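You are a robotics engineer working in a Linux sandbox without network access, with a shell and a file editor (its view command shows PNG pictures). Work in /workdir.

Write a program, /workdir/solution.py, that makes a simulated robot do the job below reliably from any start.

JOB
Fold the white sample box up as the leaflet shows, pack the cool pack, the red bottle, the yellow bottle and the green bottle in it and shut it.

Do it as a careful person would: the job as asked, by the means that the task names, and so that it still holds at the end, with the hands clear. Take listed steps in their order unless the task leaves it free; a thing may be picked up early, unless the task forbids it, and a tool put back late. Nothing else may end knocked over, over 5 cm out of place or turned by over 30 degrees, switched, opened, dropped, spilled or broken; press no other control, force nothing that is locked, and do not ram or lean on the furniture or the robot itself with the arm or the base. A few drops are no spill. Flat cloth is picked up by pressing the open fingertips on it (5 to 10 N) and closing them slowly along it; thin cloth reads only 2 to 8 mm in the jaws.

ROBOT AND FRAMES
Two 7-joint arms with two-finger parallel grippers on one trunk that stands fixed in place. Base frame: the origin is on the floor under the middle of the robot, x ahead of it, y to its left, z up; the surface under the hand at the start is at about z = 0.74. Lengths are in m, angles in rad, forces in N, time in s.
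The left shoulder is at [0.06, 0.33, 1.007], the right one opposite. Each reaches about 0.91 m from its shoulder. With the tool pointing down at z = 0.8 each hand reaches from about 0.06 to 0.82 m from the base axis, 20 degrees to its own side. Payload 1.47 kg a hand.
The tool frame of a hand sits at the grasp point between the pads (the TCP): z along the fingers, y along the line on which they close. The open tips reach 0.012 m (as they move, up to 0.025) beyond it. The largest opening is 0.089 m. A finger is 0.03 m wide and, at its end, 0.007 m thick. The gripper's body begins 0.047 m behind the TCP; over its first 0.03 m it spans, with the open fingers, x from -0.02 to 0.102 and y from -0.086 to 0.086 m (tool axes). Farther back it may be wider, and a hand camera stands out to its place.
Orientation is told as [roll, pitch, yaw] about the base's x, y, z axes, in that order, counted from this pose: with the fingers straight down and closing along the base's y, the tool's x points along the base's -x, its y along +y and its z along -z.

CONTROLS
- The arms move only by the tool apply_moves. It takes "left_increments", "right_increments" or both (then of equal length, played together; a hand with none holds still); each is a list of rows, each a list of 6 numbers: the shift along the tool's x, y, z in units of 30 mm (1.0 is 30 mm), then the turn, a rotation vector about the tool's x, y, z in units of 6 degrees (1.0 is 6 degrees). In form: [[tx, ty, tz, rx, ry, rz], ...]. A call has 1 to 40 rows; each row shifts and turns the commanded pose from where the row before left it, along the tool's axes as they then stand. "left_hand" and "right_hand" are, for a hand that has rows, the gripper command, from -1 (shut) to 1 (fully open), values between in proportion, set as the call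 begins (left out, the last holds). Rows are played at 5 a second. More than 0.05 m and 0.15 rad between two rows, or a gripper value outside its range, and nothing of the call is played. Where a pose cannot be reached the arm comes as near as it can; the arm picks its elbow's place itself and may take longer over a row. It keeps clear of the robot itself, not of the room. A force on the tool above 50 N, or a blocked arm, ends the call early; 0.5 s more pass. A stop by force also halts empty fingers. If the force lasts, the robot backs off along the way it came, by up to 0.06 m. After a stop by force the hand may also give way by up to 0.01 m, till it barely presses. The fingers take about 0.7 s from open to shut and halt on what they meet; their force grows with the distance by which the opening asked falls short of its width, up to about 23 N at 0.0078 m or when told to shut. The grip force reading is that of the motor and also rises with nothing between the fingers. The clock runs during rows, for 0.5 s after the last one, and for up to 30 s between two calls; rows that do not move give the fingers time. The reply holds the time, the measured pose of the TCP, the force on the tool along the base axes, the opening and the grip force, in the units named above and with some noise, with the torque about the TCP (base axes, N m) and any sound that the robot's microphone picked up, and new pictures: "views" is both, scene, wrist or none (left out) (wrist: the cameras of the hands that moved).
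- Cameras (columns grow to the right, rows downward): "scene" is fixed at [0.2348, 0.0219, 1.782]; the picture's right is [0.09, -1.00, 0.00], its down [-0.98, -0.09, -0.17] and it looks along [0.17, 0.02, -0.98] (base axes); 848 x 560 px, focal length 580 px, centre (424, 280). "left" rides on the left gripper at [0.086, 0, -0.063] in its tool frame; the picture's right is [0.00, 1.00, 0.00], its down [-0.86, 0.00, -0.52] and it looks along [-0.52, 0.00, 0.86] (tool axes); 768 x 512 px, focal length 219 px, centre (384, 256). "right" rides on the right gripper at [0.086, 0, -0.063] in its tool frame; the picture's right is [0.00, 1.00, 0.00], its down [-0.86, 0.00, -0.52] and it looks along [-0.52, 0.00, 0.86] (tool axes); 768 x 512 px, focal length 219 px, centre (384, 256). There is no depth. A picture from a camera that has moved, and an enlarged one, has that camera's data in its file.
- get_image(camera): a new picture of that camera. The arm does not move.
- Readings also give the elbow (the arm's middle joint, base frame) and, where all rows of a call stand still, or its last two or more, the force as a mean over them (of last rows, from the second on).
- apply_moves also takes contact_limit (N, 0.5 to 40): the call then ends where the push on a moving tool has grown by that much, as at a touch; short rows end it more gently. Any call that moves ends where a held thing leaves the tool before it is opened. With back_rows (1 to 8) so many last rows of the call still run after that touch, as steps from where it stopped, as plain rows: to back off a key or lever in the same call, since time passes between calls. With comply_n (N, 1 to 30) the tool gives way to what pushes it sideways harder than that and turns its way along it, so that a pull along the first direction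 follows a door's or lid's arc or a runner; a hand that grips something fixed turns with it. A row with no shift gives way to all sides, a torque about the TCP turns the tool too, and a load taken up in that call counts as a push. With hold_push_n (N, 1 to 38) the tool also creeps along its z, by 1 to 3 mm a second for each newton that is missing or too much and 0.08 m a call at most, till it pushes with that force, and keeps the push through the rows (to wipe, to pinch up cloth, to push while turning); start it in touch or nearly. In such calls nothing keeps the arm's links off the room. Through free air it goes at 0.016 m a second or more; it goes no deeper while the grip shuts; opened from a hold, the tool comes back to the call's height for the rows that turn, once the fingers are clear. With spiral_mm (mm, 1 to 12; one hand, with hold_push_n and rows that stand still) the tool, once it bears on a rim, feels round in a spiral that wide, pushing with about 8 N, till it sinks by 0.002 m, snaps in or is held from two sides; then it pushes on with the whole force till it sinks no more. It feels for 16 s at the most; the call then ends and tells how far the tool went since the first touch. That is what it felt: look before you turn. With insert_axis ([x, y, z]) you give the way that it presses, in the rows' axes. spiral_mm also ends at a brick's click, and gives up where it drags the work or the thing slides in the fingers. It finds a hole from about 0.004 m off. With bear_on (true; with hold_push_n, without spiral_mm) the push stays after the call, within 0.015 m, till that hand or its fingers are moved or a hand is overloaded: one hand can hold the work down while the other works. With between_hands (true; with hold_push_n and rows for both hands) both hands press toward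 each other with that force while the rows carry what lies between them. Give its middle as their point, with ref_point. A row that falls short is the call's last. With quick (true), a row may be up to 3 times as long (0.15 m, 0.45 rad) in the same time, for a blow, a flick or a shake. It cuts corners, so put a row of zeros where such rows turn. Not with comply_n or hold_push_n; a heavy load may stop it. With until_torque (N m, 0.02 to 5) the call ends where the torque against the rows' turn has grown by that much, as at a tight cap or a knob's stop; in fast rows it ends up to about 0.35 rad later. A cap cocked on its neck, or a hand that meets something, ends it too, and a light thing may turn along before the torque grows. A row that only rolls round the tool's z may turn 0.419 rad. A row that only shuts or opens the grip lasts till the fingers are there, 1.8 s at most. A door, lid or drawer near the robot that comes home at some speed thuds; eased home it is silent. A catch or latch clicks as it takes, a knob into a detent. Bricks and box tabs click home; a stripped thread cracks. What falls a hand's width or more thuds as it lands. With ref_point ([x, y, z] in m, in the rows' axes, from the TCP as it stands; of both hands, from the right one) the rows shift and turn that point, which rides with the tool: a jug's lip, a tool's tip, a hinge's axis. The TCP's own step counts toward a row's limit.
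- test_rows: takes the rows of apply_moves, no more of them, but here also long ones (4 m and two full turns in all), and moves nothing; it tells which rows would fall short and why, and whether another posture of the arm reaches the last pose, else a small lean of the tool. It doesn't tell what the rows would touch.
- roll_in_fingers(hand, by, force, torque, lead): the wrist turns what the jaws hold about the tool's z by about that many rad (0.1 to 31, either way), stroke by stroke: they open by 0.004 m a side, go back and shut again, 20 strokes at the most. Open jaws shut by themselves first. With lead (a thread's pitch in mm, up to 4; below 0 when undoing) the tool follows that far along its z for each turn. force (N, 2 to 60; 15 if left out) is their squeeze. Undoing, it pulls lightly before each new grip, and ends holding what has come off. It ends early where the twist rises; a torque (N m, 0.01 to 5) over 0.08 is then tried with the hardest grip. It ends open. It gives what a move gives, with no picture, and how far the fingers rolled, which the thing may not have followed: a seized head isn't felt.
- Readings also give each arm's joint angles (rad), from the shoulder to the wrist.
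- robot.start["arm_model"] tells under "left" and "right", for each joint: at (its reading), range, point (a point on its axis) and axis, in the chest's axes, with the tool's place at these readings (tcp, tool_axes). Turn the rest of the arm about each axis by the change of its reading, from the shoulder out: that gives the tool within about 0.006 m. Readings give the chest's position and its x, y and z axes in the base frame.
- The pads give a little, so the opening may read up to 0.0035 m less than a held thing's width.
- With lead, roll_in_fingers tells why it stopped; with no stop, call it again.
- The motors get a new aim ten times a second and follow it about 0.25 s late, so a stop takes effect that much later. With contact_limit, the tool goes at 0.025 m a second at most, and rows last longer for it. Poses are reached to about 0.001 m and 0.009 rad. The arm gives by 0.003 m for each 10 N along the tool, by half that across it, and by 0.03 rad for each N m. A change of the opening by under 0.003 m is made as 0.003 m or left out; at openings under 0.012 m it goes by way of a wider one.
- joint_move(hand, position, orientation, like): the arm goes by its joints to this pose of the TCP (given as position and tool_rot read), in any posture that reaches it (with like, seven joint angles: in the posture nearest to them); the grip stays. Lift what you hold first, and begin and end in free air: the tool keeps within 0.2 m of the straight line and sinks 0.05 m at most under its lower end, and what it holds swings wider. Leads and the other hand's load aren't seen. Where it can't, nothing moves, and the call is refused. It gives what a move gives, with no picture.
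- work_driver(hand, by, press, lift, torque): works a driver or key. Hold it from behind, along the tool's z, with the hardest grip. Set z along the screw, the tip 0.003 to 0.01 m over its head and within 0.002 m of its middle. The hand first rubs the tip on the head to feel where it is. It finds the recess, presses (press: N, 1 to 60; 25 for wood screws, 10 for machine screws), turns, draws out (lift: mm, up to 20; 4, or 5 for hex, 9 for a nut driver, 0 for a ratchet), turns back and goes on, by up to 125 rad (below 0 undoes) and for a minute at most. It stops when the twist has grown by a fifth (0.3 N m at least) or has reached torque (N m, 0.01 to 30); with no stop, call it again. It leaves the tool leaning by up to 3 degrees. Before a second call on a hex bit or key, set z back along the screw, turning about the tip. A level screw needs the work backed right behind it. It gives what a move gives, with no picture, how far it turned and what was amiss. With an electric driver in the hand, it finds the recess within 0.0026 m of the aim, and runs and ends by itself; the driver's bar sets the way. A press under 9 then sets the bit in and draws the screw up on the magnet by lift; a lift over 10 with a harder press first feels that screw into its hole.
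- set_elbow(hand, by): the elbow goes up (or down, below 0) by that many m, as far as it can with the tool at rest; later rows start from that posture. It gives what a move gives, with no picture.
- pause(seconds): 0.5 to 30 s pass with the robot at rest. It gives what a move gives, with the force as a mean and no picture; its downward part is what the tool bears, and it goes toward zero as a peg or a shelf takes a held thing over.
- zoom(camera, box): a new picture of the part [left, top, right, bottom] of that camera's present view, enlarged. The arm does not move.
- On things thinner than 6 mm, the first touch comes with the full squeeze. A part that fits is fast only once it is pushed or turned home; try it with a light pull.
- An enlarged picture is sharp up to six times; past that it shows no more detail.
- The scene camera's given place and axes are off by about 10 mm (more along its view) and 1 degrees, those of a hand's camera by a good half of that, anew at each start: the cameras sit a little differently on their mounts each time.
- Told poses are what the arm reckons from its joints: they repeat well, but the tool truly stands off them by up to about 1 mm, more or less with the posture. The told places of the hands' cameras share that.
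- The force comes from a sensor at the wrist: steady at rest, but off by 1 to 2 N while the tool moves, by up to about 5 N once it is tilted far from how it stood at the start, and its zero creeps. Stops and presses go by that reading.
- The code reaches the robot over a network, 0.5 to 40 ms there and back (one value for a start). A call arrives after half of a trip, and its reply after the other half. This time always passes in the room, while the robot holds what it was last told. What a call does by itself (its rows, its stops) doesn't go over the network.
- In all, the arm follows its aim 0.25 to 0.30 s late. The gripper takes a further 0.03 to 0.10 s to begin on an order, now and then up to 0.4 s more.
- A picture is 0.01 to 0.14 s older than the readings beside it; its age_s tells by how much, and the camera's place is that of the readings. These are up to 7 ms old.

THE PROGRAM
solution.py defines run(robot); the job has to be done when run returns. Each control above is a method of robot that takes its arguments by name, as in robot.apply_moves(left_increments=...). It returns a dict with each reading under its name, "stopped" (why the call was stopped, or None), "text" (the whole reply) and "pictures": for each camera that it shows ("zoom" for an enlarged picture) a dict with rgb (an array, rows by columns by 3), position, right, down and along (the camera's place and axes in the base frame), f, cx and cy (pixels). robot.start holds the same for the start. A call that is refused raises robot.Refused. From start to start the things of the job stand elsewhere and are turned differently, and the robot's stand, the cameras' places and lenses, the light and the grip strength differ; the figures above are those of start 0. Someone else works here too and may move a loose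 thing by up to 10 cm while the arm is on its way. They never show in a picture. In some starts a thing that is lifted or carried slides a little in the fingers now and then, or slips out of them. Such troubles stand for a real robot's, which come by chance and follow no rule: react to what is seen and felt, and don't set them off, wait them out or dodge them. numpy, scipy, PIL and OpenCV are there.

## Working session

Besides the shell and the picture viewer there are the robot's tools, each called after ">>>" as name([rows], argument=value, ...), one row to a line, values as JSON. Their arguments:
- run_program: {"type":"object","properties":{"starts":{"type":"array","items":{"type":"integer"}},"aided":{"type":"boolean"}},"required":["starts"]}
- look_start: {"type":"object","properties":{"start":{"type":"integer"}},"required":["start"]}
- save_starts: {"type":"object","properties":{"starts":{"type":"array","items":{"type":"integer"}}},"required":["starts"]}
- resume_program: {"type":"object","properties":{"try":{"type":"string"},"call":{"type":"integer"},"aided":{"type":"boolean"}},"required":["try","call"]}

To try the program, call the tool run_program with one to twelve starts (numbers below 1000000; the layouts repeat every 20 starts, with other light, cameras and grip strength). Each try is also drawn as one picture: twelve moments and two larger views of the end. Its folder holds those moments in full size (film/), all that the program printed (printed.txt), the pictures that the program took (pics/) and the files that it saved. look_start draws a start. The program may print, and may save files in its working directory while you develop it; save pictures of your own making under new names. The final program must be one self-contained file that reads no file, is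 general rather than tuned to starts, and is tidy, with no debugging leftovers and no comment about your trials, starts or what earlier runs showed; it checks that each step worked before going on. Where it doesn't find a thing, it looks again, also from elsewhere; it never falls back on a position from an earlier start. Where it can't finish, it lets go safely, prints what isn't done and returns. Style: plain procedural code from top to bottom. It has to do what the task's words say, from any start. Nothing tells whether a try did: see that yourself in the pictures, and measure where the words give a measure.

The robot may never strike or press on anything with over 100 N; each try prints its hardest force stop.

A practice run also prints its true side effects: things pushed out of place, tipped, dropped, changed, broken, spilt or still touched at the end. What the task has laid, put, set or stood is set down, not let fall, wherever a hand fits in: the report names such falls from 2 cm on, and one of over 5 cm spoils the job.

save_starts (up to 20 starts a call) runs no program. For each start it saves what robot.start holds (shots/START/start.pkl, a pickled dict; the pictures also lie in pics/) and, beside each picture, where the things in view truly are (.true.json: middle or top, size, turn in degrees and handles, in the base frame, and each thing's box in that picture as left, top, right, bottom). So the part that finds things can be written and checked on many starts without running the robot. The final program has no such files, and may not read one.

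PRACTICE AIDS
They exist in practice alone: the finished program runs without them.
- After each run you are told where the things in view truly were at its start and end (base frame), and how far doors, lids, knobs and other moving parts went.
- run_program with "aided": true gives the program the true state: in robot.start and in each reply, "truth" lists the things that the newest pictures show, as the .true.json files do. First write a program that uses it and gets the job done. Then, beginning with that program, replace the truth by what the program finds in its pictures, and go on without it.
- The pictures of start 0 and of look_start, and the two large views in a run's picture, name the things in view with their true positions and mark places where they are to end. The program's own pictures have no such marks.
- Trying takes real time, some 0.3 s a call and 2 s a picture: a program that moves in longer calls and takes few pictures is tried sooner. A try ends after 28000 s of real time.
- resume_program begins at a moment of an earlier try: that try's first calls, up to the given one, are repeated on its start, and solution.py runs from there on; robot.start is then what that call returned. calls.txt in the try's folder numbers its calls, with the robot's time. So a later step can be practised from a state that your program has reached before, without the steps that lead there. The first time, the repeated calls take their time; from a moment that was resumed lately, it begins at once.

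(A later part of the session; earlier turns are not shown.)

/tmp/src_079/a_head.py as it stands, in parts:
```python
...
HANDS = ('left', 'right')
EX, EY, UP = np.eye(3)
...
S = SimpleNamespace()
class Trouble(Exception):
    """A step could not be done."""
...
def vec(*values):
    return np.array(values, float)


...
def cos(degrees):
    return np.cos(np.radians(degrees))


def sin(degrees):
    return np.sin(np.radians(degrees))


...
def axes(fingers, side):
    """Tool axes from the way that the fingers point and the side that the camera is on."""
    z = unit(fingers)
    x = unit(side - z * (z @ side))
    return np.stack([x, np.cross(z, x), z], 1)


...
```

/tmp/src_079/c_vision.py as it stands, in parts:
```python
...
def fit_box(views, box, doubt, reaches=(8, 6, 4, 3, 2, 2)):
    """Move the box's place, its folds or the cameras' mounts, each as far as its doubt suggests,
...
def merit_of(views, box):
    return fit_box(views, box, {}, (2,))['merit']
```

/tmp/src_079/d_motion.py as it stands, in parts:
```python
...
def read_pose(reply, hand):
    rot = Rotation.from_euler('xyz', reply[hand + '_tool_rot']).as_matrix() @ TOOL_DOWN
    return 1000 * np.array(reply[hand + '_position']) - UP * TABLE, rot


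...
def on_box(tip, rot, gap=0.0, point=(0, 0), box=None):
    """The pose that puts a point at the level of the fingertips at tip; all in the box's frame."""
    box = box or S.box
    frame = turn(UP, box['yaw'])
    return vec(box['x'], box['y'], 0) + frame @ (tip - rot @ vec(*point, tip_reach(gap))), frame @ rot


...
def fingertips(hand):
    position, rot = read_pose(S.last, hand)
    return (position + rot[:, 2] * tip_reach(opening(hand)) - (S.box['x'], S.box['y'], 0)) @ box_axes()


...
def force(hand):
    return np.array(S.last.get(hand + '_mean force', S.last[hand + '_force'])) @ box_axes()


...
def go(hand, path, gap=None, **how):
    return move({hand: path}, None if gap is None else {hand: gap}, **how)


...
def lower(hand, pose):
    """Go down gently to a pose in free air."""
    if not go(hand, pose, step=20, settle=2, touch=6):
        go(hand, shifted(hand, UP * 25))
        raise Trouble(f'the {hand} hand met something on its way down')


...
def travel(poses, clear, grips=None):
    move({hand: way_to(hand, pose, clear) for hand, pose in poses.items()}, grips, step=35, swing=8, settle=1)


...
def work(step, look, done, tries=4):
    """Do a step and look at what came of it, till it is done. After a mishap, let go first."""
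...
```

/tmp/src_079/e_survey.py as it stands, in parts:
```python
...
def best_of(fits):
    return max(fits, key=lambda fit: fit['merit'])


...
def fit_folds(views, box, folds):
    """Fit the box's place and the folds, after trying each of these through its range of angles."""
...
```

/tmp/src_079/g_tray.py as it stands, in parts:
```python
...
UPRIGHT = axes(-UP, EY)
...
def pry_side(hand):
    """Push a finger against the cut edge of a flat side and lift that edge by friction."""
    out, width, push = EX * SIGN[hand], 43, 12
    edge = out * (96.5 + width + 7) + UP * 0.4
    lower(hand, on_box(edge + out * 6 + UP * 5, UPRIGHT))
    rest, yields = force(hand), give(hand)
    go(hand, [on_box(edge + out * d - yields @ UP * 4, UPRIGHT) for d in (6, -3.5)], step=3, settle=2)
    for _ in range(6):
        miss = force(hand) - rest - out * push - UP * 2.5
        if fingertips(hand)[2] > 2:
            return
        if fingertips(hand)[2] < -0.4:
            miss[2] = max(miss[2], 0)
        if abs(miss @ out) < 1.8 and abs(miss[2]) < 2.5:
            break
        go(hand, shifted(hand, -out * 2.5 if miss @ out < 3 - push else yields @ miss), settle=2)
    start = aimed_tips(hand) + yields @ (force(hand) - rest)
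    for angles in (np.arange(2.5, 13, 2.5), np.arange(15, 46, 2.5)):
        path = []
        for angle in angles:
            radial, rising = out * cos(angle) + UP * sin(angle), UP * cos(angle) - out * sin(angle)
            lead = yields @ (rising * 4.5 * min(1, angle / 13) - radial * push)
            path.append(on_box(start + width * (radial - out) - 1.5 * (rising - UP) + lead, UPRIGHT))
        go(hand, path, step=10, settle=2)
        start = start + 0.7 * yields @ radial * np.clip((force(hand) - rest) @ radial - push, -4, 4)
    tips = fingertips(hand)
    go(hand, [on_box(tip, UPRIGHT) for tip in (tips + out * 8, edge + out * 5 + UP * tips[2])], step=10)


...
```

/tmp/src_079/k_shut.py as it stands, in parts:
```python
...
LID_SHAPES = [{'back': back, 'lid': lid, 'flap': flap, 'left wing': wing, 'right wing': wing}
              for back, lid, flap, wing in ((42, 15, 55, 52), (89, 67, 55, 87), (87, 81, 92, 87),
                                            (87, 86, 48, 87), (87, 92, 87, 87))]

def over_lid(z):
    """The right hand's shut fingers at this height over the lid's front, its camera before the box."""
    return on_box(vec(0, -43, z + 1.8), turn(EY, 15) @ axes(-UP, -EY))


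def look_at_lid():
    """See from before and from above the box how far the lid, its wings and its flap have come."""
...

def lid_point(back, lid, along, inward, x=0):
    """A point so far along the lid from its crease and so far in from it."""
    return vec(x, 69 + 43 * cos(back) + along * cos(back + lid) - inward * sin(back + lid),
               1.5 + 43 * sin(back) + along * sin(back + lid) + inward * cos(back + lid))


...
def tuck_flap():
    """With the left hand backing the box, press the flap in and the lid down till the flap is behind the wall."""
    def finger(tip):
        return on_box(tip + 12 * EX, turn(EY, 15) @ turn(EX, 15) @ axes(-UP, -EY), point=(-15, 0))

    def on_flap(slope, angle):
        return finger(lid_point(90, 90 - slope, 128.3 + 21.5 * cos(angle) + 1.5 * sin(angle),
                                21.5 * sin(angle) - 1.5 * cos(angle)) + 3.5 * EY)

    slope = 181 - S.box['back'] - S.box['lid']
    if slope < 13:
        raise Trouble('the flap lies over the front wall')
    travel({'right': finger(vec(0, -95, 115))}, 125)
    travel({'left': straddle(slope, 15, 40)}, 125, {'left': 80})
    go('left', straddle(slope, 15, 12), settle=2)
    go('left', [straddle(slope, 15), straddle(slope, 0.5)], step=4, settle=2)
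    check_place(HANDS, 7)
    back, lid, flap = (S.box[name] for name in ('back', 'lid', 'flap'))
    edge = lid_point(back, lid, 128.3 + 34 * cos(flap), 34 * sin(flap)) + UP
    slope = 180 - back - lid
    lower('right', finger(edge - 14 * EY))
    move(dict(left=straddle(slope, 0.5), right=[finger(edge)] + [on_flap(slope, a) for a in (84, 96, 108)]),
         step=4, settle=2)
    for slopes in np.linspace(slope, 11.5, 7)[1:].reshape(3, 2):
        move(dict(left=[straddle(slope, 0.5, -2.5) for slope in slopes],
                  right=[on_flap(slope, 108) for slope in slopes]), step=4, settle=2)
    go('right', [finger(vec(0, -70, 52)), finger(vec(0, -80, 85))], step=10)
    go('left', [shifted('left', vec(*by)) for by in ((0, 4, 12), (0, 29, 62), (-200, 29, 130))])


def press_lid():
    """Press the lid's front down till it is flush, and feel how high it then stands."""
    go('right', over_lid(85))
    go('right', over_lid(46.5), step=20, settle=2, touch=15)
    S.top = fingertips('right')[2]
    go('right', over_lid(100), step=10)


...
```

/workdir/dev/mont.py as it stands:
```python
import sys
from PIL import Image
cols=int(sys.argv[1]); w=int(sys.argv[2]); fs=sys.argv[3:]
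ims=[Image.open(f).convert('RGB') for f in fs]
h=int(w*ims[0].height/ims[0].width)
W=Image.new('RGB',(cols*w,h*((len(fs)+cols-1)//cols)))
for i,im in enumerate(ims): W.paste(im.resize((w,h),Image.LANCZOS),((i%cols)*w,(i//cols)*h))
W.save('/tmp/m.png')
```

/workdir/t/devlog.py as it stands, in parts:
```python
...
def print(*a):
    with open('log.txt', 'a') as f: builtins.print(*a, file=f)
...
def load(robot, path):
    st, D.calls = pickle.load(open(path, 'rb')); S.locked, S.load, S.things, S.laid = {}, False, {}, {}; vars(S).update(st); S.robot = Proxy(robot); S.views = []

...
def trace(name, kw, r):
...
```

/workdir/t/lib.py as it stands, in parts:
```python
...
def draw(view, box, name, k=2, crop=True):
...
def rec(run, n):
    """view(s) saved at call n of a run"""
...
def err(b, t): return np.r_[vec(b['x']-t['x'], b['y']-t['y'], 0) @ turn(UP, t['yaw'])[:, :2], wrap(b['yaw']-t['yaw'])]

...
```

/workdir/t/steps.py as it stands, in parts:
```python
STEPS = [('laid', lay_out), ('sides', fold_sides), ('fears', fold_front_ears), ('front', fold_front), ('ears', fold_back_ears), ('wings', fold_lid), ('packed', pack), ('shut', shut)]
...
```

```bash
cd /workdir && sed -n '150,400p' src/g_tray.py; cat src/h_lid.py
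```

```text
    S.box['left side'] = 90
    return rest


def press_side(rest):
    """Press the blank down by the pinched side, hard enough that it does not turn when it is pushed."""
    go('left', shifted('left', -give('left') @ UP * 22), step=3, settle=2)
    bear_down('left', rest * UP + force('left') * (1, 1, 0), 28)


def raise_front(rest):
    """Tip the blank up by its left side, get a finger under the front wall and raise that."""
    def finger(y, z, lean=0):
        return on_box(vec(20, y, z), axes(vec(0, sin(lean), -cos(lean)), EX))

    def under(pitch, angle, lean, depth):
        pivot = vec(0, 115, 0)
        _, y, z = pivot + turn(EX, -pitch) @ (vec(0, -69 - 90.3 * cos(angle), 90.3 * sin(angle)) - pivot)
        half = 13 + 0.3 * max(0, depth - 33)
        return finger(y - half * cos(lean) + depth * sin(lean), z - half * sin(lean) - depth * cos(lean), lean)

    lower('right', on_box(vec(135, -30, 32), UPRIGHT))
    go('right', on_box(vec(103, -30, 32), UPRIGHT), step=8, settle=2)
    go('right', [on_box(vec(115, -30, z), UPRIGHT) for z in (32, 80)] + [finger(-185, 70, 30)])
    lower('right', finger(-178, 8, 30))
    go('left', side_pinch(11), step=6, swing=3, settle=2)
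    go('right', under(11, 0, 30, 43), step=8, settle=2)
    pitches = (9.5, 8, 6.5, 5, 3.5, 2, 0)
    move(dict(left=[side_pinch(p) for p in pitches],
              right=[under(p, 35 * (1 - p / 11), 30, 43) for p in pitches]), step=5, settle=2)
    press_side(rest)
    go('right', [under(0, *stage) for stage in ((42, 25, 40), (50, 18, 34), (58, 10, 28), (66, 0, 20),
                                                (74, 0, 18), (82, 0, 18))] + [finger(-77.5, 75)],
       step=8, swing=4.5, settle=2)
    S.box.update({'front': 87, 'top': 6, 'inner': 5, 'right side': 75})
    if not track(HANDS, {'front': (0, 95)}) or S.box['front'] < 70:
        raise Trouble('the front wall did not come up')
    go('right', [finger(-110, 66), finger(-160, 50)], step=15)


def roll_front():
    """Roll the raised wall over the ears and down inside with one finger of the right hand. Its other
    finger keeps the right side upright, and in the end the two grip that side."""
    span = 80

    def finger(y, z, side=97, push=(0, 0)):
        tilt = np.degrees(np.arcsin(max(0, z - 30) / span))
        middle = vec(side - span / 2 * cos(tilt), y, z - span / 2 * sin(tilt)) + yields @ vec(0, *push)
        return on_box(middle, axes(vec(-sin(tilt), 0, -cos(tilt)), EY), span)

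    def over(angle, radius, side):
        return finger(-84 + radius * sin(angle) - 1.5 * cos(angle), 44.7 + radius * cos(angle) + 1.5 * sin(angle),
                      side, (4 * cos(angle), -5 * sin(angle)))

    def inside(angle, radius, side, push):
        return finger(-48.5 + radius * cos(angle) + 1.5 * sin(angle), 46 - radius * sin(angle), side, push)

    yields, creased = give('right'), S.box['top'] > 25
    go('right', finger(-172, 50, 113), span, settle=2)
    yields = give('right')
    go('right', [finger(-85.5 - 90.3 * cos(a), min(90.3 * sin(a) - 17, 46 if creased else 90), 113)
                 for a in range(40, 91, 10)], step=10, settle=2)
    stages = ((42, 14), (42, 27), (42, 40)) if creased else ((10, 32), (20, 34), (30, 37), (40, 40))
    go('right', [over(*stage, 113) for stage in stages], step=8, settle=2)
    go('right', [over(*stage, 97) for stage in ((45, 41.5), (50, 43), (60, 46))] + [finger(-20, 63, 97, (1, -5))],
       step=8, settle=2)
    rest = force('right')
    for pose in [finger(y, z, 97, (-1, -4)) for y, z in ((-22, 55), (-25, 50), (-26, 46))] + [
            inside(15, 27, 98, (-2, -4)), inside(30, 30, 98, (-3, -5)),
            inside(42, 32, 136.5, (-4, -5)), inside(57, 35, 136.5, (-4, -4))]:
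        go('right', pose, step=5, settle=2)
        if force('right')[2] - rest[2] > 14:
            raise Trouble('the inner wall does not go down inside')
    go('right', on_box(vec(96.5, -26, 8), UPRIGHT, CARD), 0, step=2, settle=4)
    check_pinch('right', 'right side')
    S.box.update({'front': 88, 'top': 94, 'inner': 43, 'right side': 90, 'left front ear': 90, 'right front ear': 90})
    S.box.update(zip('xy', box_point(-5 * EY)))


def front_pinch(hand, z=9, pitch=0, box=None):
    """A hand's hold on the front wall, with the box's back pitched up."""
    pivot, tilt = vec(0, -70.5, 0), turn(EX, pitch)
    tip = pivot + tilt @ (vec(50 * SIGN[hand], -65.6, z) - pivot)
    return on_box(tip, tilt @ axes(-UP, EX * SIGN[hand]), 9, box=box)


def leave_front(hand):
    grip(hand, 30, 2)
    go(hand, shifted(hand, UP * 66))


def squeeze_front():
    """Pinch the inner wall flat against the ears with the left hand."""
    travel({'left': front_pinch('left', 80)}, 70, {'left': 82})
    if track(HANDS, {'front': (35, 95), 'inner': (0, 100)}) and S.box['front'] < 65:
        raise Trouble('the front wall sprang back')
    go('left', front_pinch('left', 80))
    lower('left', front_pinch('left', 11.5))
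    go('left', front_pinch('left', 10), 36, settle=2)
    for _ in range(6):
        go('left', front_pinch('left', 8), 0, settle=5)
        if 6 < opening('left') < 11.5:
            leave_front('left')
            S.box.update(front=90, top=78, inner=101)
            return
        grip('left', opening('left') + 6)
    raise Trouble('the front wall does not close up')


def seat_front(x):
    """Press the front wall's top, so that its tabs snap into their slots."""
    def pressing(z, load=0):
        return on_box(vec(x, -65.6, z) - give('right') @ UP * load, axes(-UP, EX))

    hover(lambda: {'right': pressing(75)}, {'right': 0})
    go('right', pressing(75))
    lower('right', pressing(52))
    go('right', pressing(46.2, 22), step=3, settle=2)
    go('right', [pressing(48), pressing(60)], step=6)


def lock_front():
    place_blank(overview, 6)
    rest = take_side()
    if S.box.get('front', 0) < 25:
        raise_front(rest)
    else:
        press_side(rest)
        travel({'right': on_box(vec(60, -172, 60), axes(-UP, vec(1, 1, 0)))}, 110)
    roll_front()
    grip('left', 30)
    go('left', shifted('left', vec(-10, 0, 60)))
    squeeze_front()
    go('left', shifted('left', vec(-60, 0, 50)))
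    grip('right', 20)
    go('right', shifted('right', UP * 70))
    for x in (30, 0, 55):
        if S.clicks < 2:
            seat_front(x)
    if S.clicks < 2:
        raise Trouble('the tabs did not click home')


def fold_front():
    """Raise the front wall and roll it over till both its tabs have clicked."""
    def look():
        if S.clicks < 2:
            overview({'front': (0, 95), 'top': (0, 100), 'inner': (0, 105), 'left side': (55, 95),
                      'right side': (55, 95)})

    S.clicks = 0
    work(lock_front, look, lambda: S.clicks >= 2)
    S.locked = {'front': 89.5, 'top': 84, 'inner': 95, 'left side': 89, 'right side': 89,
                'left front ear': 90, 'right front ear': 90}
    S.box.update(S.locked)




# ---------------------------------------------------------------- steps 6 to 8: the back and the lid

LID_SITE = SimpleNamespace(
    best=vec(430, 220, -92), near=[(-50, -65), (-140, -60)], far=[(-12, 2), (-54, -70), (62, 90)],
    room=np.vstack([OUTLINE[OUTLINE[:, 1] > 110], [(x, y, 0) for x in (-135, 135) for y in (-70, 0, 60, 100)]]))


def take_front(hand, z=9):
    hover(lambda: {hand: front_pinch(hand, 72)}, {hand: 40})
    go(hand, front_pinch(hand, 72))
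    lower(hand, front_pinch(hand, z))
    grip(hand, 0)
    if not 6 < opening(hand) < 13:
        raise Trouble('the front wall is not in the fingers')


def stand_by(hand, box=None):
    travel({hand: on_box(vec(150 * SIGN[hand], 50, 100), UPRIGHT, box=box)}, 90, {hand: 0})


def place_tray():
    """Slide the tray by its front wall to where both hands reach the lid, unless it lies well enough."""
    if well_placed(LID_SITE, 5):
        return
    goal = best_place(LID_SITE)
    travel({'right': watching('right', 200)}, 90)
    take_front('left', 26)
    way = goal - place_of(S.box)
    move(dict(left=[front_pinch('left', 27, box=box_at(goal - share * way)) for share in np.linspace(0.8, 0, 5)],
              right=on_box(vec(150, 50, 200), UPRIGHT, box=box_at(goal))), step=12, swing=3.5, settle=2)
    S.box = box_at(goal)
    leave_front('left')
    overview()


def fold_back_ear(hand):
    """With the other hand on the front wall, swing a back ear in."""
    place_tray()
    stand_by(hand)
    take_front(other(hand))
    travel({hand: on_box(vec(135 * SIGN[hand], 85, 80), UPRIGHT)}, 80)
    check_place(HANDS)
    sweep_ear(hand, 1, 27)
    leave_front(other(hand))
    S.box[hand + ' back ear'] = 88


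def fold_back_ears():
    for hand in ('right', 'left'):
        name = hand + ' back ear'
        work(lambda: fold_back_ear(hand), lambda: overview({name: (0, 120)}), lambda: S.box[name] > 70)


def wing_pinch(hand, angle=0, back=0):
    """A hand's hold on a wing of the upright lid, folded by angle, or a pose so far back from that."""
    s = SIGN[hand]
    rot, fold = axes(vec(-s * sin(15), 0, -cos(15)), -s * EX), turn(UP, -s * angle)
    return on_box(vec(92 * s, 69, 130) + fold @ (21 * s * EX - back * rot[:, 2]), fold @ rot, CARD)


def flap_pinch(angle=0, back=0):
    """The left hand's hold on the flap of the upright lid."""
    rot, fold = axes(vec(sin(50), 0, -cos(50)), -UP), turn(EX, angle)
    return on_box(vec(0, 69, 172.8) + fold @ (vec(-60, 0, 19) - back * rot[:, 2]), fold @ rot, CARD)


def pinch_card(hand, pose, name):
    lower(hand, pose)
    grip(hand, 0)
    check_pinch(hand, name)


def raise_back():
    """Get a finger under the left wing, tipping the tray forward if the lid lies flat, and raise the
    back wall by the lid."""
    def open_at(x, y, z):
        return on_box(vec(-x, y, z), axes(vec(sin(40), 0, -cos(40)), EX), OPEN)

    def under(angle, x=125):
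        return open_at(x, 24.6 + 140 * cos(angle), max(11.5, 140 * sin(angle) - 9.6 - (138.5 - x) * 1.19))

    stand_by('left')
    take_front('right')
    travel({'left': open_at(160, 164.6, 80)}, 90, {'left': OPEN})
    lower('left', open_at(155, 164.6, 12))
    pitches = (11, 8, 5, 2, 0) if S.box.get('back', 0) < 15 else (0,) * 5
    go('right', front_pinch('right', pitch=pitches[0]), step=6, swing=3, settle=2)
    go('left', under(0), step=8, settle=2)
    move(dict(left=[under(a) for a in (15, 18, 21, 24)], right=[front_pinch('right', pitch=p) for p in pitches[1:]]),
         step=6, settle=2)
    go('right', shifted('right', -give('right') @ UP * 5))
    go('left', [under(35, 124), under(48, 121), under(60, 119), wing_pinch('left')], step=12, swing=4, settle=2)
    pinch_card('left', wing_pinch('left'), 'left wing')
    S.box.update(back=84, lid=6)
    leave_front('right')


def fold_held(hand, hold, name, most, rest):
    """Fold what the hand holds well over, and ease it back to where it stays by itself."""
    go(hand, [hold(angle) for angle in np.linspace(S.box.get(name, 0), most, 12)[1:]], swing=5.5, settle=2)
    go(hand, [hold(angle) for angle in np.linspace(most, rest, 5)[1:]], settle=2)
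    check_pinch(hand, name)
    S.box[name] = rest


def fold_wings_and_flap():
    """Stand the lid upright by its wings, fold these and the flap in, and let the lid lean back."""
    place_tray()
    raise_back()
    wing = S.box.get('right wing', 0)
    go('right', [on_box(vec(150, -30, 190), UPRIGHT), wing_pinch('right', wing, 70)], 50)
    pinch_card('right', wing_pinch('right', wing), 'right wing')
    for hand in ('right', 'left'):
        fold_held(hand, lambda angle: wing_pinch(hand, angle), hand + ' wing', 105, 50)
    grip('left', 40, 1)
    go('left', [wing_pinch('left', 50, 90), flap_pinch(0, 80)])
    pinch_card('left', flap_pinch(), 'flap')
    fold_held('left', flap_pinch, 'flap', 108, 55)
    grip('left', 30, 1)
    go('left', [flap_pinch(55, 80), on_box(vec(-140, -60, 150), axes(-UP, vec(-1, 0.3, 0)))])
    away = wing_pinch('right', 50, 90)
    take_front('left')
    grip('right', 50, 2)
    go('right', away, step=15)
    leave_front('left')
    S.box.update(back=40, lid=0)


def fold_lid():
    folds = {'back': (0, 70), 'lid': (-10, 20), 'left wing': (0, 70), 'right wing': (0, 70)}
    work(fold_wings_and_flap, lambda: overview(folds),
         lambda: all(S.box.get(name, 0) > 25 for name in ('back', 'left wing', 'right wing', 'flap')))
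```

```bash
cd /workdir && grep -E "tuck_flap|press_lid" runs/078_start218/trace.txt | cut -c1-150 | sed 's/<shut:[0-9]*//' | grep -v track; cat > /tmp/a.py <<'P'
exec(open('/workdir/t/lib.py').read())
run='/workdir/runs/080_start303'
st = pickle.load(open(run+'/S_packed.pkl','rb'))
st = st if isinstance(st, dict) else vars(st)
for k in ('mounts','mount_doubt','locked','box'): setattr(S,k,st[k])
views = rec(run,392)+rec(run,393)
t = {**S.box, **views[0].true, **views[1].true}
for shape in LID_SHAPES:
    f = fit_folds(views, {**t, **shape}, {'lid': (-5,95)})
    print({k: round(f[k],1) for k in ('back','lid','flap','left wing','merit','seen')}, err(f,t))
f = fit_folds(views, {**t, **LID_SHAPES[1]}, {'lid': (-5,95)})
draw(views[0], f, '/tmp/a0.png', 3); draw(views[1], f, '/tmp/a1.png', 3)
P
python3 /tmp/a.py && python3 dev/mont.py 2 750 /tmp/a0.png /tmp/a1.png
```

```text
400 travel:590<tuck_flap:1805 | R7 tip[  11.3 -109.5  112. ] F[ 0.4  0.1 -1. ] g0.0
401 travel:590<tuck_flap:1806 | L18 tip[-0.  51.7 96.1] F[ 1.4 -0.1 -0.6] g80.0
402 tuck_flap:1807 | L3 tip[ 0.3 51.9 68.4] F[ 1.6  0.2 -1. ] g80.0
403 tuck_flap:1808 | L9 tip[-0.2 37.3 55.9] F[ 1.5  0.  -0.7] g80.0
406 lower:541<tuck_flap:1813 | R4 tip[  10.8 -105.    77.1] F[ 0.2 -0.  -0.8] g0.0
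407 tuck_flap:1814 | L15 tip[ 0.1 39.2 58.6] F[1.2 2.2 4.9] g81.2 | R15 tip[ 10.9 -64.7  71.8] F[ 0.6 -3.5 -1.6] g0.0
408 tuck_flap:1817 | L6 tip[ 0.  37.6 54.7] F[1.6 1.4 0.1] g80.0 | R6 tip[ 10.9 -67.8  66.5] F[ 1.4 -2.6 -0.1] g0.0 STOP
409 tuck_flap:1817 | L4 tip[ 0.  36.7 52.7] F[0.1 2.7 4. ] g80.9 | R4 tip[ 11. -67.  61.] F[ 0.9 -3.9 -0.6] g0.0
410 tuck_flap:1817 | L6 tip[ 0.1 35.4 50.4] F[0.1 2.3 4. ] g80.9 | R6 tip[ 11.3 -67.8  52.8] F[-0.5 -3.5 -0.6] g0.0
411 tuck_flap:1817 | L6 tip[ 0.3 34.6 49.3] F[-0.4  0.7  6.8] g80.3 | R6 tip[ 11.1 -68.5  47.3] F[ 2.5 -3.9  3.1] g0.0 STOP
412 tuck_flap:1817 | L1 tip[ 0.1 34.  48.5] F[1.1 2.8 5.4] g81.5 | R1 tip[ 10.8 -68.7  46.5] F[ 4.5 -4.7  4. ] g0.0
413 tuck_flap:1819 | R6 tip[ 11.6 -86.2  55.3] F[ 0.1  0.2 -0.8] g0.0 STOP
414 tuck_flap:1819 | L4 tip[-0.1 33.5 47.6] F[0.3 1.  3.4] g80.9 | R4 tip[ 10.8 -94.6  81.7] F[ 0.2  0.2 -0.5] g0.0
415 tuck_flap:1820 | L11 tip[-200.3   62.4  176. ] F[ 1.1  0.3 -0.4] g80.0
419 press_lid:1825 | R2 tip[  0.3 -43.6  87.2] F[ 0.1  0.  -0.3] g0.0
420 press_lid:1826 | R4 tip[  0.2 -43.7  48.7] F[ 0.2 -0.7  2.4] g0.0
421 press_lid:1828 | R6 tip[  0.4 -43.7 101.7] F[ 0.3  0.3 -0.4] g0.0Traceback (most recent call last):
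  File "/tmp/a.py", line 4, in <module>
    st = st if isinstance(st, dict) else vars(st)
                                         ~~~~^^^^
TypeError: vars() argument must have __dict__ attribute
```

View /tmp/m.png

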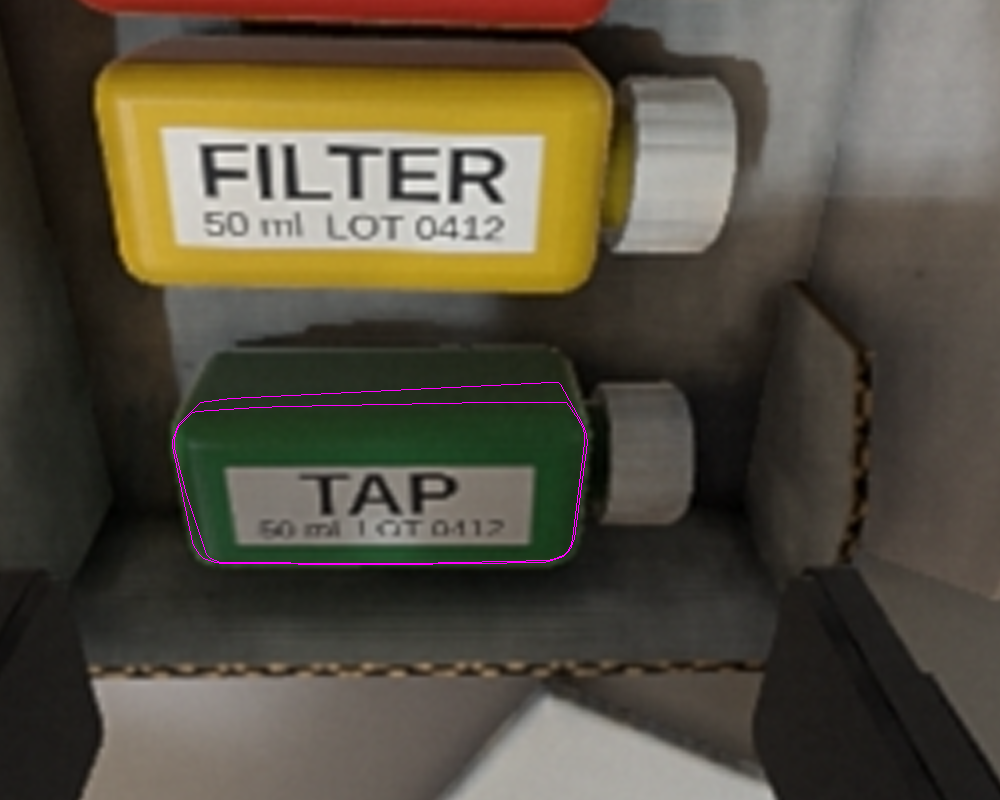

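```bash
cd /workdir && grep -n "def save" -A8 t/devlog.py | head -12; sed -i 's/^st = st if isinstance.*/st = [x for x in st if isinstance(x, dict) and "mounts" in x][0]/' /tmp/a.py; python3 /tmp/a.py && python3 dev/mont.py 2 750 /tmp/a0.png /tmp/a1.png
```

```text
46:def save(name):
47-    st = {k: v for k, v in vars(S).items() if k not in ('robot', 'views')}
48-    st['last'] = {k: v for k, v in S.last.items() if k != 'pictures'}
49-    pickle.dump((st, D.calls), open('S_%s.pkl' % name, 'wb'))
50-def load(robot, path):
51-    st, D.calls = pickle.load(open(path, 'rb')); S.locked, S.load, S.things, S.laid = {}, False, {}, {}; vars(S).update(st); S.robot = Proxy(robot); S.views = []
52-
53-def stages(robot, steps, frm=None, upto=None):
54-    """frm: 'runs/046_start6:cal'"""
{'back': np.float64(42.2), 'lid': np.float64(64.6), 'flap': np.float64(54.4), 'left wing': np.float64(51.7), 'merit': np.float32(-38.2), 'seen': np.float32(0.2)} [-0.36  1.53 -0.1 ]
{'back': np.float64(86.2), 'lid': np.float64(67.5), 'flap': np.float64(54.5), 'left wing': np.float64(86.7), 'merit': np.float32(120.0), 'seen': np.float32(0.5)} [-0.59  1.48 -0.33]
{'back': np.float64(86.0), 'lid': np.float64(67.7), 'flap': np.float64(92.0), 'left wing': np.float64(86.6), 'merit': np.float32(111.5), 'seen': np.float32(0.5)} [-0.61  1.43 -0.33]
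{'back': np.float64(86.1), 'lid': np.float64(67.6), 'flap': np.float64(44.5), 'left wing': np.float64(86.6), 'merit': np.float32(151.2), 'seen': np.float32(0.6)} [-0.62  1.43 -0.31]
{'back': np.float64(82.6), 'lid': np.float64(71.0), 'flap': np.float64(87.0), 'left wing': np.float64(86.6), 'merit': np.float32(161.7), 'seen': np.float32(0.6)} [-0.67 -1.26 -0.45]
```

View /tmp/m.png

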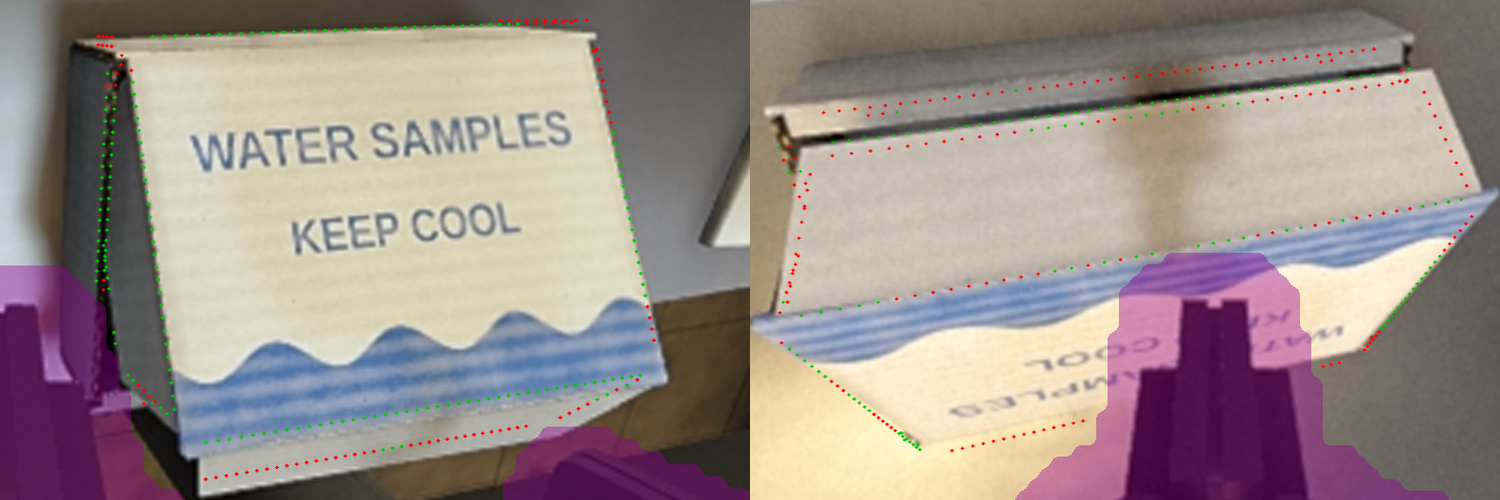

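```bash
cd /workdir && sed -n '75,175p' src/c_vision.py; cat > /tmp/a.py <<'P'
exec(open('/workdir/t/lib.py').read())
run='/workdir/runs/080_start303'
st = pickle.load(open(run+'/S_packed.pkl','rb'))[0]
for k in ('mounts','mount_doubt','locked','box'): setattr(S,k,st[k])
views = rec(run,392)+rec(run,393)
t = {**S.box, **views[0].true, **views[1].true, 'back': 90}
print(t, merit_of(views, t), {k: round(v,2) for k,v in S.mounts.items()})
f = fit_folds(views, t, {})
print({k: round(f[k],1) for k in ('back','lid','flap','left wing','merit','seen')}, err(f,t))
f = fit_box(views, t, dict(x=3,y=3,yaw=1.5,back=3,lid=3,flap=3), (8,6,4,3,2,2))
print({k: round(f[k],1) for k in ('back','lid','flap','left wing','merit','seen')}, err(f,t))
P
python3 /tmp/a.py | sed 's/np.float[0-9]*//g'
```

```text
    across = unit(project(view, point + along, mounts) - pixel + 1e-9)[:, ::-1] * (1, -1)
    width = ((project(view, point - face * CARD, mounts) - pixel) * across).sum(1)
    across *= np.where(width < 0, -1, 1)[:, None]
    dark = ((sight * out).sum(1) > 0) & (abs(width) > 0.7)
    shown = dark | ((sight * face).sum(1) > 0)
    shown &= (abs((sight * along).sum(1)) < 0.93) & ~hidden_by_card(box, point, eye)
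    return shown, pixel, across, dark


def edge_maps(view, slack):
    """For eight directions, how clearly an edge of that direction lies within slack pixels."""
    gx, gy = (cv2.Sobel(view.light, -1, *order) / 8 for order in ((1, 0), (0, 1)))
    xx, yy, xy = (cv2.GaussianBlur((a * b).mean(2), (0, 0), 1.0) for a, b in ((gx, gx), (gy, gy), (gx, gy)))
    energy = np.hypot(xx - yy, 2 * xy)
    strength = np.clip((np.sqrt(energy) - 0.012) / 0.03, 0, 1) * view.clear
    direction = np.arctan2(2 * xy, xx - yy)
    disc = cv2.getStructuringElement(cv2.MORPH_ELLIPSE, (2 * slack + 1, 2 * slack + 1))
    maps = np.array([cv2.GaussianBlur(cv2.dilate(
        strength * np.maximum(np.cos(direction - np.float32(k * np.pi / 4)), 0) ** 2, disc), (0, 0), slack / 2)
        for k in range(8)])
    return maps - 0.8 * maps.mean(0)


def edge_score(view, maps, points, along):
    """The summed edge evidence for each set of points, which run in these directions."""
    pixel = project(view, points)
    way = project(view, points + along) - pixel
    kind = np.round(np.arctan2(way[..., 0], -way[..., 1]) * 8 / np.pi).astype(int) % 8
    column, row = np.clip(pixel, 0, np.array(maps.shape[:0:-1]) - 1).astype(int).T
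    return maps[kind, row.T, column.T].sum(-1)


def search_box(views, box, spread, turning, step):
    """The likeliest places of a box of this shape, up to spread and turning away from its own."""
    maps = [edge_maps(view, max(2, round(0.7 * step * view.f / camera(view)[0][2]))) for view in views]
    shown = np.any([rims_in_view(view, box)[0] for view in views], 0)
    keep = np.flatnonzero(shown & (RIMS[3][:, 2] > 0) | shown & ~np.roll(shown, 1))[::3]
    points, along = (part[keep] for part in placed_rims(box)[:2])
    pivot = points.mean(0) * (1, 1, 0)
    shifts = np.arange(-spread, spread + 1, step)
    shifts = np.stack(np.meshgrid(shifts, shifts, [0], indexing='ij'), -1).reshape(-1, 1, 3)
    turns = np.arange(-turning, turning + 0.1, step / 2.5)
    scores = np.array([sum(edge_score(view, m, (points - pivot) @ turn(UP, t).T + pivot + shifts,
                                      along @ turn(UP, t).T) for view, m in zip(views, maps)) for t in turns])
    cube = scores.reshape(len(turns), *[round(len(shifts) ** 0.5)] * 2)
    peaks = np.flatnonzero(cube == ndimage.maximum_filter(cube, 5))
    for peak in peaks[np.argsort(-scores.flat[peaks])][:4]:
        t, shift = turns[peak // len(shifts)], shifts[peak % len(shifts), 0]
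        x, y, _ = turn(UP, t) @ (vec(box['x'], box['y'], 0) - pivot) + pivot + shift
        yield dict(box, x=x, y=y, yaw=wrap(box['yaw'] + t))


def match_edges(view, box, mounts, reach):
    """For each rim point in view, the likeliest edge within reach steps across it. A step is a pixel,
    or a millimetre where that is more."""
    shown, pixel, across, dark = rims_in_view(view, box, mounts)
    index = np.flatnonzero(shown & (sample(view.clear, pixel) > 0.99))
    if not len(index):
        return index, pixel[index], across[index], np.zeros(0)
    eye, rot = camera(view, mounts)
    size = np.maximum(1, view.f / ((placed_rims(box)[0][index] - eye) @ rot[:, 2:]))
    pixel, across, dark = pixel[index], across[index] * size, dark[index]
    steps = np.arange(-reach - 1, reach + 1.1, 0.5)
    strip = pixel[:, None, None] + steps[:, None, None] * across[:, None, None]
    strip = strip + np.arange(-2, 3)[:, None] * (across[:, ::-1] * (1, -1))[:, None, None]
    profile = sample(view.light, strip).mean(2)
    slope, steps = profile[:, 2:] - profile[:, :-2], steps[1:-1]
    strength = np.where(dark[:, None], -slope.mean(2), np.sqrt((slope ** 2).mean(2)))
    strength[sample(view.clear, strip[:, 1:-1, 2]) < 0.99] = 0
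    left, middle, right = strength[:, :-2], strength[:, 1:-1], strength[:, 2:]
    merit = (middle >= left) * (middle > right) * np.sqrt(np.maximum(middle - 0.012, 0))
    merit *= np.exp(-(steps[1:-1] / reach) ** 2)
    best = np.arange(len(index)), merit.argmax(1)
    fine = 0.25 * (left - right)[best] / np.minimum((left - 2 * middle + right)[best], -1e-6)
    found = pixel + across * (steps[1:-1][best[1]] + np.clip(fine, -0.5, 0.5))[:, None]
    return index, found, across / size ** 2, (merit[best] > 0) * np.clip((middle[best] - 0.012) / 0.03, 0, 1)


def fit_box(views, box, doubt, reaches=(8, 6, 4, 3, 2, 2)):
    """Move the box's place, its folds or the cameras' mounts, each as far as its doubt suggests,
    till the rims lie on the pictures' edges. 'seen' tells which share of them then do, 'merit' how
    many more than by chance."""
    prior = {**S.mounts, **box}
    keys, spread = list(doubt), np.array(list(doubt.values()), float)

    def varied(change):
        return {**prior, **{k: prior.get(k, 0) + c for k, c in zip(keys, change * spread)}}

    def misses(change):
        state = varied(change)
        points = placed_rims(state)[0]
        return np.concatenate([((project(view, points[index], state) - found) * across).sum(1)
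                               for view, (index, found, across, _) in zip(views, matches)])

    change = np.zeros(len(keys))
    for reach in reaches:
        matches = [match_edges(view, varied(change), varied(change), reach) for view in views]
        strength = np.concatenate([match[3] for match in matches])
        miss = misses(change)
        slopes = np.zeros((len(miss), len(keys)))
        for k, nudge in enumerate(np.eye(len(keys)) / 1000):
{'x': (443.7383241998724), 'y': (218.11543024016885), 'yaw': (-92.10819561577591), 'seen': (0.7844864), 'merit': (161.81845), 'right side': 88.9, 'right front ear': 89.5, 'right back ear': (88.69457174507188), 'left side': 88.8, 'left front ear': 89.5, 'left back ear': (89.94130393732475), 'front': 89.3, 'top': 84.7, 'inner': 94.3, 'back': 90, 'lid': 62.1, 'right wing': 86.5, 'left wing': 86.3, 'flap': 54.5} 147.37679 {('left', 0): (-4.98), ('left', 1): (2.13), ('left', 2): (1.72), ('left', 3): (0.02), ('left', 4): (0.12), ('left', 5): (0.15), ('right', 0): (0.76), ('right', 1): (2.47), ('right', 2): (-3.57), ('right', 3): (-0.09), ('right', 4): (-0.33), ('right', 5): (0.72)}
{'back': (89.6), 'lid': (62.7), 'flap': (54.6), 'left wing': (86.3), 'merit': (273.2), 'seen': (0.8)} [-0.41 -1.27 -0.34]
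{'back': (89.7), 'lid': (62.7), 'flap': (54.6), 'left wing': 86.3, 'merit': (274.6), 'seen': (0.8)} [-0.4  -1.27 -0.34]
```

```bash
cd /workdir && sed -n '175,200p' src/c_vision.py; cat > /tmp/a.py <<'P'
exec(open('/workdir/t/lib.py').read())
import re as _re
def cases():
    for run, stage in (('080_start303','080_start303'),('078_start218','078_start218'),('075_start104','072_start104'),('074_start104','072_start104')):
        run='/workdir/runs/'+run
        st = pickle.load(open('/workdir/runs/'+stage+'/S_packed.pkl','rb'))[0]
        ns=[int(l.split()[0]) for l in open(run+'/trace.txt') if _re.match(r'\d+ track:\d+<look_at_lid',l)]
        for n in ns[::2]:
            for k in ('mounts','mount_doubt','locked','box'): setattr(S,k,st[k])
            views = rec(run,n)+rec(run,n+1)
            yield run[-12:], n, views, {**S.box, **views[0].true, **views[1].true}
rng=np.random.default_rng(0)
def variant(views, box, k):
    if k==0: return fit_folds(views, box, {'lid': (-5,95)})
    if k==1: return fit_box(views, box, dict(x=4,y=4,yaw=2,back=3,lid=6,flap=4,**{'left wing':3,'right wing':3}), (12,10,8,6,4,3,2,2))
    if k==2: return fit_folds(views, variant(views, box, 1), {'lid': (-5,95)})
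for name, n, views, t in cases():
    print(name, n, {k: round(t[k]) for k in ('back','lid','flap')})
    for k in range(3):
        out=[]
        rng=np.random.default_rng(n)
        for trial in range(4):
            d=rng.normal(size=3)*(2,2,1)
            b={**t,'x':t['x']+d[0],'y':t['y']+d[1],'yaw':t['yaw']+d[2]}
            f=best_of(variant(views,{**b,**s},k) for s in LID_SHAPES)
            out.append('%.0f/%.0f/%.0f m%.0f'%(f['back'],f['lid'],f['flap'],f['merit']))
        print('   ',k,out)
P
time python3 /tmp/a.py
```

```text
        for k, nudge in enumerate(np.eye(len(keys)) / 1000):
            slopes[:, k] = 1000 * (misses(change + nudge) - miss)
        step = np.zeros(len(keys))
        for _ in range(8):
            weight = 0.5 * strength / (1 + ((miss + slopes @ step) / (0.35 * reach)) ** 2) ** 2
            step = -np.linalg.solve(slopes.T * weight @ slopes + np.eye(len(keys)),
                                    slopes.T * weight @ miss + change)
        change = change + step
    state = varied(change)
    good = strength * (abs(misses(change)) < 1)
    return {**state, 'seen': good.sum() / max(len(good), 1), 'merit': (good - 0.3).sum()}


def merit_of(views, box):
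    return fit_box(views, box, {}, (2,))['merit']


080_start303 392 {'back': 38, 'lid': 62, 'flap': 54}
    0 ['86/68/45 m151', '83/71/87 m163', '83/71/87 m163', '83/71/87 m163']
    1 ['98/55/46 m155', '98/55/46 m157', '98/55/46 m155', '98/55/46 m155']
    2 ['83/72/49 m169', '98/55/46 m152', '95/60/43 m172', '98/55/46 m159']
080_start303 409 {'back': 38, 'lid': 34, 'flap': 42}
    0 ['45/36/55 m256', '45/36/55 m254', '45/37/55 m251', '45/36/55 m255']
    1 ['95/82/87 m231', '95/82/87 m231', '95/82/87 m231', '95/82/87 m230']
    2 ['95/81/87 m244', '85/92/91 m244', '45/38/55 m245', '45/38/55 m247']
078_start218 398 {'back': 37, 'lid': 68, 'flap': 55}
    0 ['88/68/54 m236', '88/68/54 m236', '88/68/54 m236', '87/69/53 m238']
    1 ['88/68/53 m236', '94/62/53 m228', '88/68/53 m237', '88/68/53 m236']
    2 ['88/68/53 m237', '88/68/54 m233', '88/68/53 m238', '88/68/53 m237']
078_start218 417 {'back': 37, 'lid': 82, 'flap': 91}
    0 ['87/82/94 m286', '87/82/94 m285', '87/82/94 m286', '87/82/94 m286']
    1 ['87/82/94 m286', '87/82/94 m286', '87/82/94 m287', '87/82/94 m285']
    2 ['87/82/94 m286', '87/82/94 m286', '87/82/94 m287', '87/82/94 m286']
078_start218 423 {'back': 37, 'lid': 92, 'flap': 87}
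    0 ['87/92/92 m320', '87/92/87 m321', '87/92/87 m319', '87/92/92 m321']
    1 ['92/87/92 m293', '92/88/74 m314', '88/89/92 m308', '92/88/74 m314']
    2 ['92/87/87 m292', '92/87/75 m314', '91/89/53 m315', '92/87/75 m315']
075_start104 409 {'back': 89, 'lid': 62, 'flap': 54}
    0 ['89/63/54 m284', '89/63/54 m281', '89/63/54 m284', '89/63/54 m284']
    1 ['90/62/55 m262', '100/51/53 m217', '90/62/55 m260', '90/62/55 m262']
    2 ['90/62/55 m261', '101/50/54 m237', '90/62/55 m261', '90/62/55 m262']
075_start104 426 {'back': 88, 'lid': 81, 'flap': 93}
    0 ['87/82/92 m259', '87/82/92 m261', '87/82/92 m260', '87/82/92 m260']
    1 ['87/82/92 m261', '87/82/92 m260', '87/82/92 m262', '87/82/92 m261']
    2 ['87/82/92 m259', '87/82/92 m258', '87/82/92 m260', '87/82/92 m261']
075_start104 432 {'back': 87, 'lid': 92, 'flap': 87}
    0 ['87/92/87 m358', '87/92/87 m359', '87/92/92 m358', '87/92/87 m358']
    1 ['88/90/92 m333', '88/90/92 m335', '88/90/92 m335', '88/90/92 m334']
    2 ['99/80/52 m383', '88/90/61 m351', '88/90/61 m350', '99/80/51 m383']
075_start104 438 {'back': 87, 'lid': 92, 'flap': 87}
    0 ['87/92/92 m362', '87/92/92 m362', '87/92/92 m363', '87/92/92 m363']
    1 ['98/80/52 m305', '88/90/92 m333', '88/90/93 m330', '88/90/93 m332']
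    2 ['99/80/51 m365', '87/92/54 m362', '87/92/54 m363', '88/90/93 m330']
075_start104 444 {'back': 87, 'lid': 92, 'flap': 87}
    0 ['87/92/92 m361', '87/92/92 m360', '87/92/92 m361', '87/92/92 m360']
    1 ['88/90/93 m332', '88/90/93 m335', '88/90/93 m334', '88/90/93 m335']
    2 ['88/90/93 m333', '99/80/51 m367', '88/90/93 m334', '88/90/51 m334']
074_start104 409 {'back': 89, 'lid': 63, 'flap': 54}
    0 ['89/63/54 m279', '90/63/55 m277', '89/63/54 m280', '89/63/54 m279']
    1 ['90/63/55 m277', '100/52/53 m234', '90/63/55 m276', '90/63/55 m276']
    2 ['90/63/55 m277', '101/50/54 m260', '90/63/55 m277', '90/63/55 m277']
074_start104 420 {'back': 91, 'lid': 65, 'flap': 54}
    0 ['91/65/55 m264', '90/66/53 m275', '90/66/53 m275', '90/66/53 m274']
    1 ['91/65/55 m261', '91/65/55 m263', '91/65/55 m262', '91/65/55 m263']
    2 ['91/65/55 m262', '91/65/55 m261', '91/65/55 m261', '91/65/55 m262']
074_start104 431 {'back': 91, 'lid': 65, 'flap': 54}
    0 ['91/65/55 m259', '90/66/54 m275', '90/66/54 m273', '91/65/55 m259']
    1 ['91/65/55 m260', '91/65/55 m260', '91/65/55 m260', '91/65/55 m259']
    2 ['91/65/55 m259', '91/65/55 m259', '91/65/55 m259', '91/65/55 m259']
074_start104 448 {'back': 83, 'lid': 69, 'flap': 42}
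    0 ['84/69/42 m282', '83/69/48 m263', '83/69/48 m263', '84/69/42 m281']
    1 ['95/58/51 m204', '83/69/52 m259', '83/69/52 m259', '95/58/54 m196']
    2 ['83/69/51 m262', '83/70/51 m268', '83/70/51 m268', '83/69/51 m262']
074_start104 465 {'back': 86, 'lid': 79, 'flap': 88}
    0 ['85/80/82 m254', '85/79/88 m232', '85/80/82 m252', '85/80/82 m251']
    1 ['84/81/65 m261', '84/81/65 m261', '84/81/65 m260', '84/81/65 m261']
    2 ['84/81/66 m235', '84/81/80 m236', '84/81/80 m237', '84/81/80 m236']
074_start104 472 {'back': 85, 'lid': 80, 'flap': 87}
    0 ['85/80/83 m248', '85/80/83 m247', '85/80/83 m248', '85/80/83 m248']
    1 ['85/80/83 m244', '84/81/67 m270', '84/81/67 m270', '85/80/83 m241']
    2 ['84/81/67 m266', '85/80/83 m247', '85/80/83 m249', '84/81/67 m267']
074_start104 479 {'back': 85, 'lid': 80, 'flap': 87}
    0 ['85/81/83 m245', '85/81/83 m240', '85/81/83 m244', '85/81/83 m242']
    1 ['84/81/66 m273', '84/81/66 m269', '84/81/66 m271', '84/81/66 m275']
    2 ['84/81/83 m251', '84/81/83 m251', '84/81/67 m251', '84/81/83 m250']
074_start104 486 {'back': 85, 'lid': 80, 'flap': 87}
    0 ['84/81/82 m256', '84/81/82 m256', '84/81/82 m254', '84/81/82 m255']
    1 ['84/81/82 m255', '84/81/82 m256', '84/81/82 m253', '85/80/71 m245']
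    2 ['84/81/67 m250', '84/81/81 m249', '84/81/81 m249', '84/81/67 m253']
074_start104 493 {'back': 85, 'lid': 80, 'flap': 87}
    0 ['84/81/82 m259', '84/81/82 m258', '84/81/82 m258', '84/81/82 m257']
    1 ['83/82/66 m281', '83/82/66 m280', '83/82/66 m280', '83/82/66 m280']
    2 ['84/81/81 m250', '84/81/81 m251', '84/81/81 m250', '84/81/81 m250']
real	9m35.465s
user	9m32.383s
sys	0m0.187s
```

```bash
cd /workdir && python3 - <<'P'
def sub(a,b):
    global s
    assert s.count(a)==1, a
    s=s.replace(a,b)
f='src/g_tray.py'; s=open(f).read()
sub('''    go(hand, [on_box(edge + out * d - yields @ UP * 4, UPRIGHT) for d in (6, -3.5)], step=3, settle=2)
''','''    go(hand, on_box(edge + out * 6 - yields @ UP * 4, UPRIGHT), step=3, settle=2)
    table = fingertips(hand)[2]
    go(hand, on_box(edge - out * 3.5 - yields @ UP * 4, UPRIGHT), step=3, settle=2)
''')
sub("if fingertips(hand)[2] > 2:","if fingertips(hand)[2] > table + 2:")
sub("if fingertips(hand)[2] < -0.4:","if fingertips(hand)[2] < table - 0.5:")
open(f,'w').write(s)

f='src/k_shut.py'; s=open(f).read()
sub('''((42, 15, 55, 52), (89, 67, 55, 87), (87, 81, 92, 87),
                                            (87, 86, 48, 87), (87, 92, 87, 87))]''',
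'''((42, 15, 55, 52), (89, 61, 55, 87), (88, 68, 55, 87),
                                            (87, 81, 92, 87), (87, 87, 43, 87), (87, 92, 87, 87))]''')
sub('''def lid_point(''','''def lid_slope():
    return 180 - S.box['back'] - S.box['lid']


def lid_point(''')
sub('''    slope = 181 - S.box['back'] - S.box['lid']
    if slope < 13:
        raise Trouble('the flap lies over the front wall')
''','''    slope = lid_slope() + 1
''')
sub('''    back, lid, flap = (S.box[name] for name in ('back', 'lid', 'flap'))
    edge = lid_point(back, lid, 128.3 + 34 * cos(flap), 34 * sin(flap)) + UP
    slope = 180 - back - lid
''','''    slope, flap = np.clip(lid_slope(), slope - 4, slope + 1), min(S.box['flap'], 55)
    edge = lid_point(90, 90 - slope, 128.3 + 34 * cos(flap), 34 * sin(flap)) + 2 * UP
''')
a=s.index('def press_lid'); s=s[:a]+'''def lift_lid():
    """Get a finger under a flap that has come down before the front wall, and lift the lid by it."""
    def finger(y, z):
        return on_box(vec(30, y, z), axes(vec(-0.3, sin(33), -cos(33)), EX))

    travel({'right': finger(-105, 80)}, 100)
    lower('right', finger(-100, 16))
    go('right', [finger(-79, 16), finger(-79, 45), finger(-76, 68)], step=5, settle=2)
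    go('right', [finger(-100, 62), finger(-105, 110)], step=10)


def press_lid():
    """Press the lid's front down till it is flush, and feel how high it then stands."""
    go('right', over_lid(85), settle=2)
    rest = force('right')[2]
    go('right', over_lid(44.5), step=20, settle=2, touch=15)
    S.flush = force('right')[2] > rest + 1.5 and fingertips('right')[2] < 52
    go('right', over_lid(100), step=10)


def shut_lid():
    """Take the steps that the lid's slope calls for."""
    S.flush = False
    for step, low, high in ((lift_lid, -10, 13), (tuck_wings, 38, 190), (tuck_flap, 13, 38)):
        if low <= lid_slope() < high:
            step()
            look_at_lid()
    if lid_slope() < 18:
        press_lid()


def shut():
    work(shut_lid, look_at_lid, lambda: S.flush and lid_slope() < 4, 5)
'''
open(f,'w').write(s)
P
cat > t/x.py <<'P'
exec(open('/workdir/t/nopeek.py').read())
_shut = shut
def shut2():
    S.last = S.robot.pause(seconds=0.5); S.aim = {h: read_pose(S.last, h) for h in HANDS}
    S.box.update(x=443, y=219, yaw=-92.3)
    look_at_lid(); _shut()
STEPS[-1] = ('shut', shut2)
P
EXTRA=t/x.py ./go.sh 080_start303:packed; tail -3 runs/079_start303/calls.txt
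```

```text
2030 solution.py
408 861.4 s get_image
409 861.4 s get_image
410 883.8 s apply_moves
```

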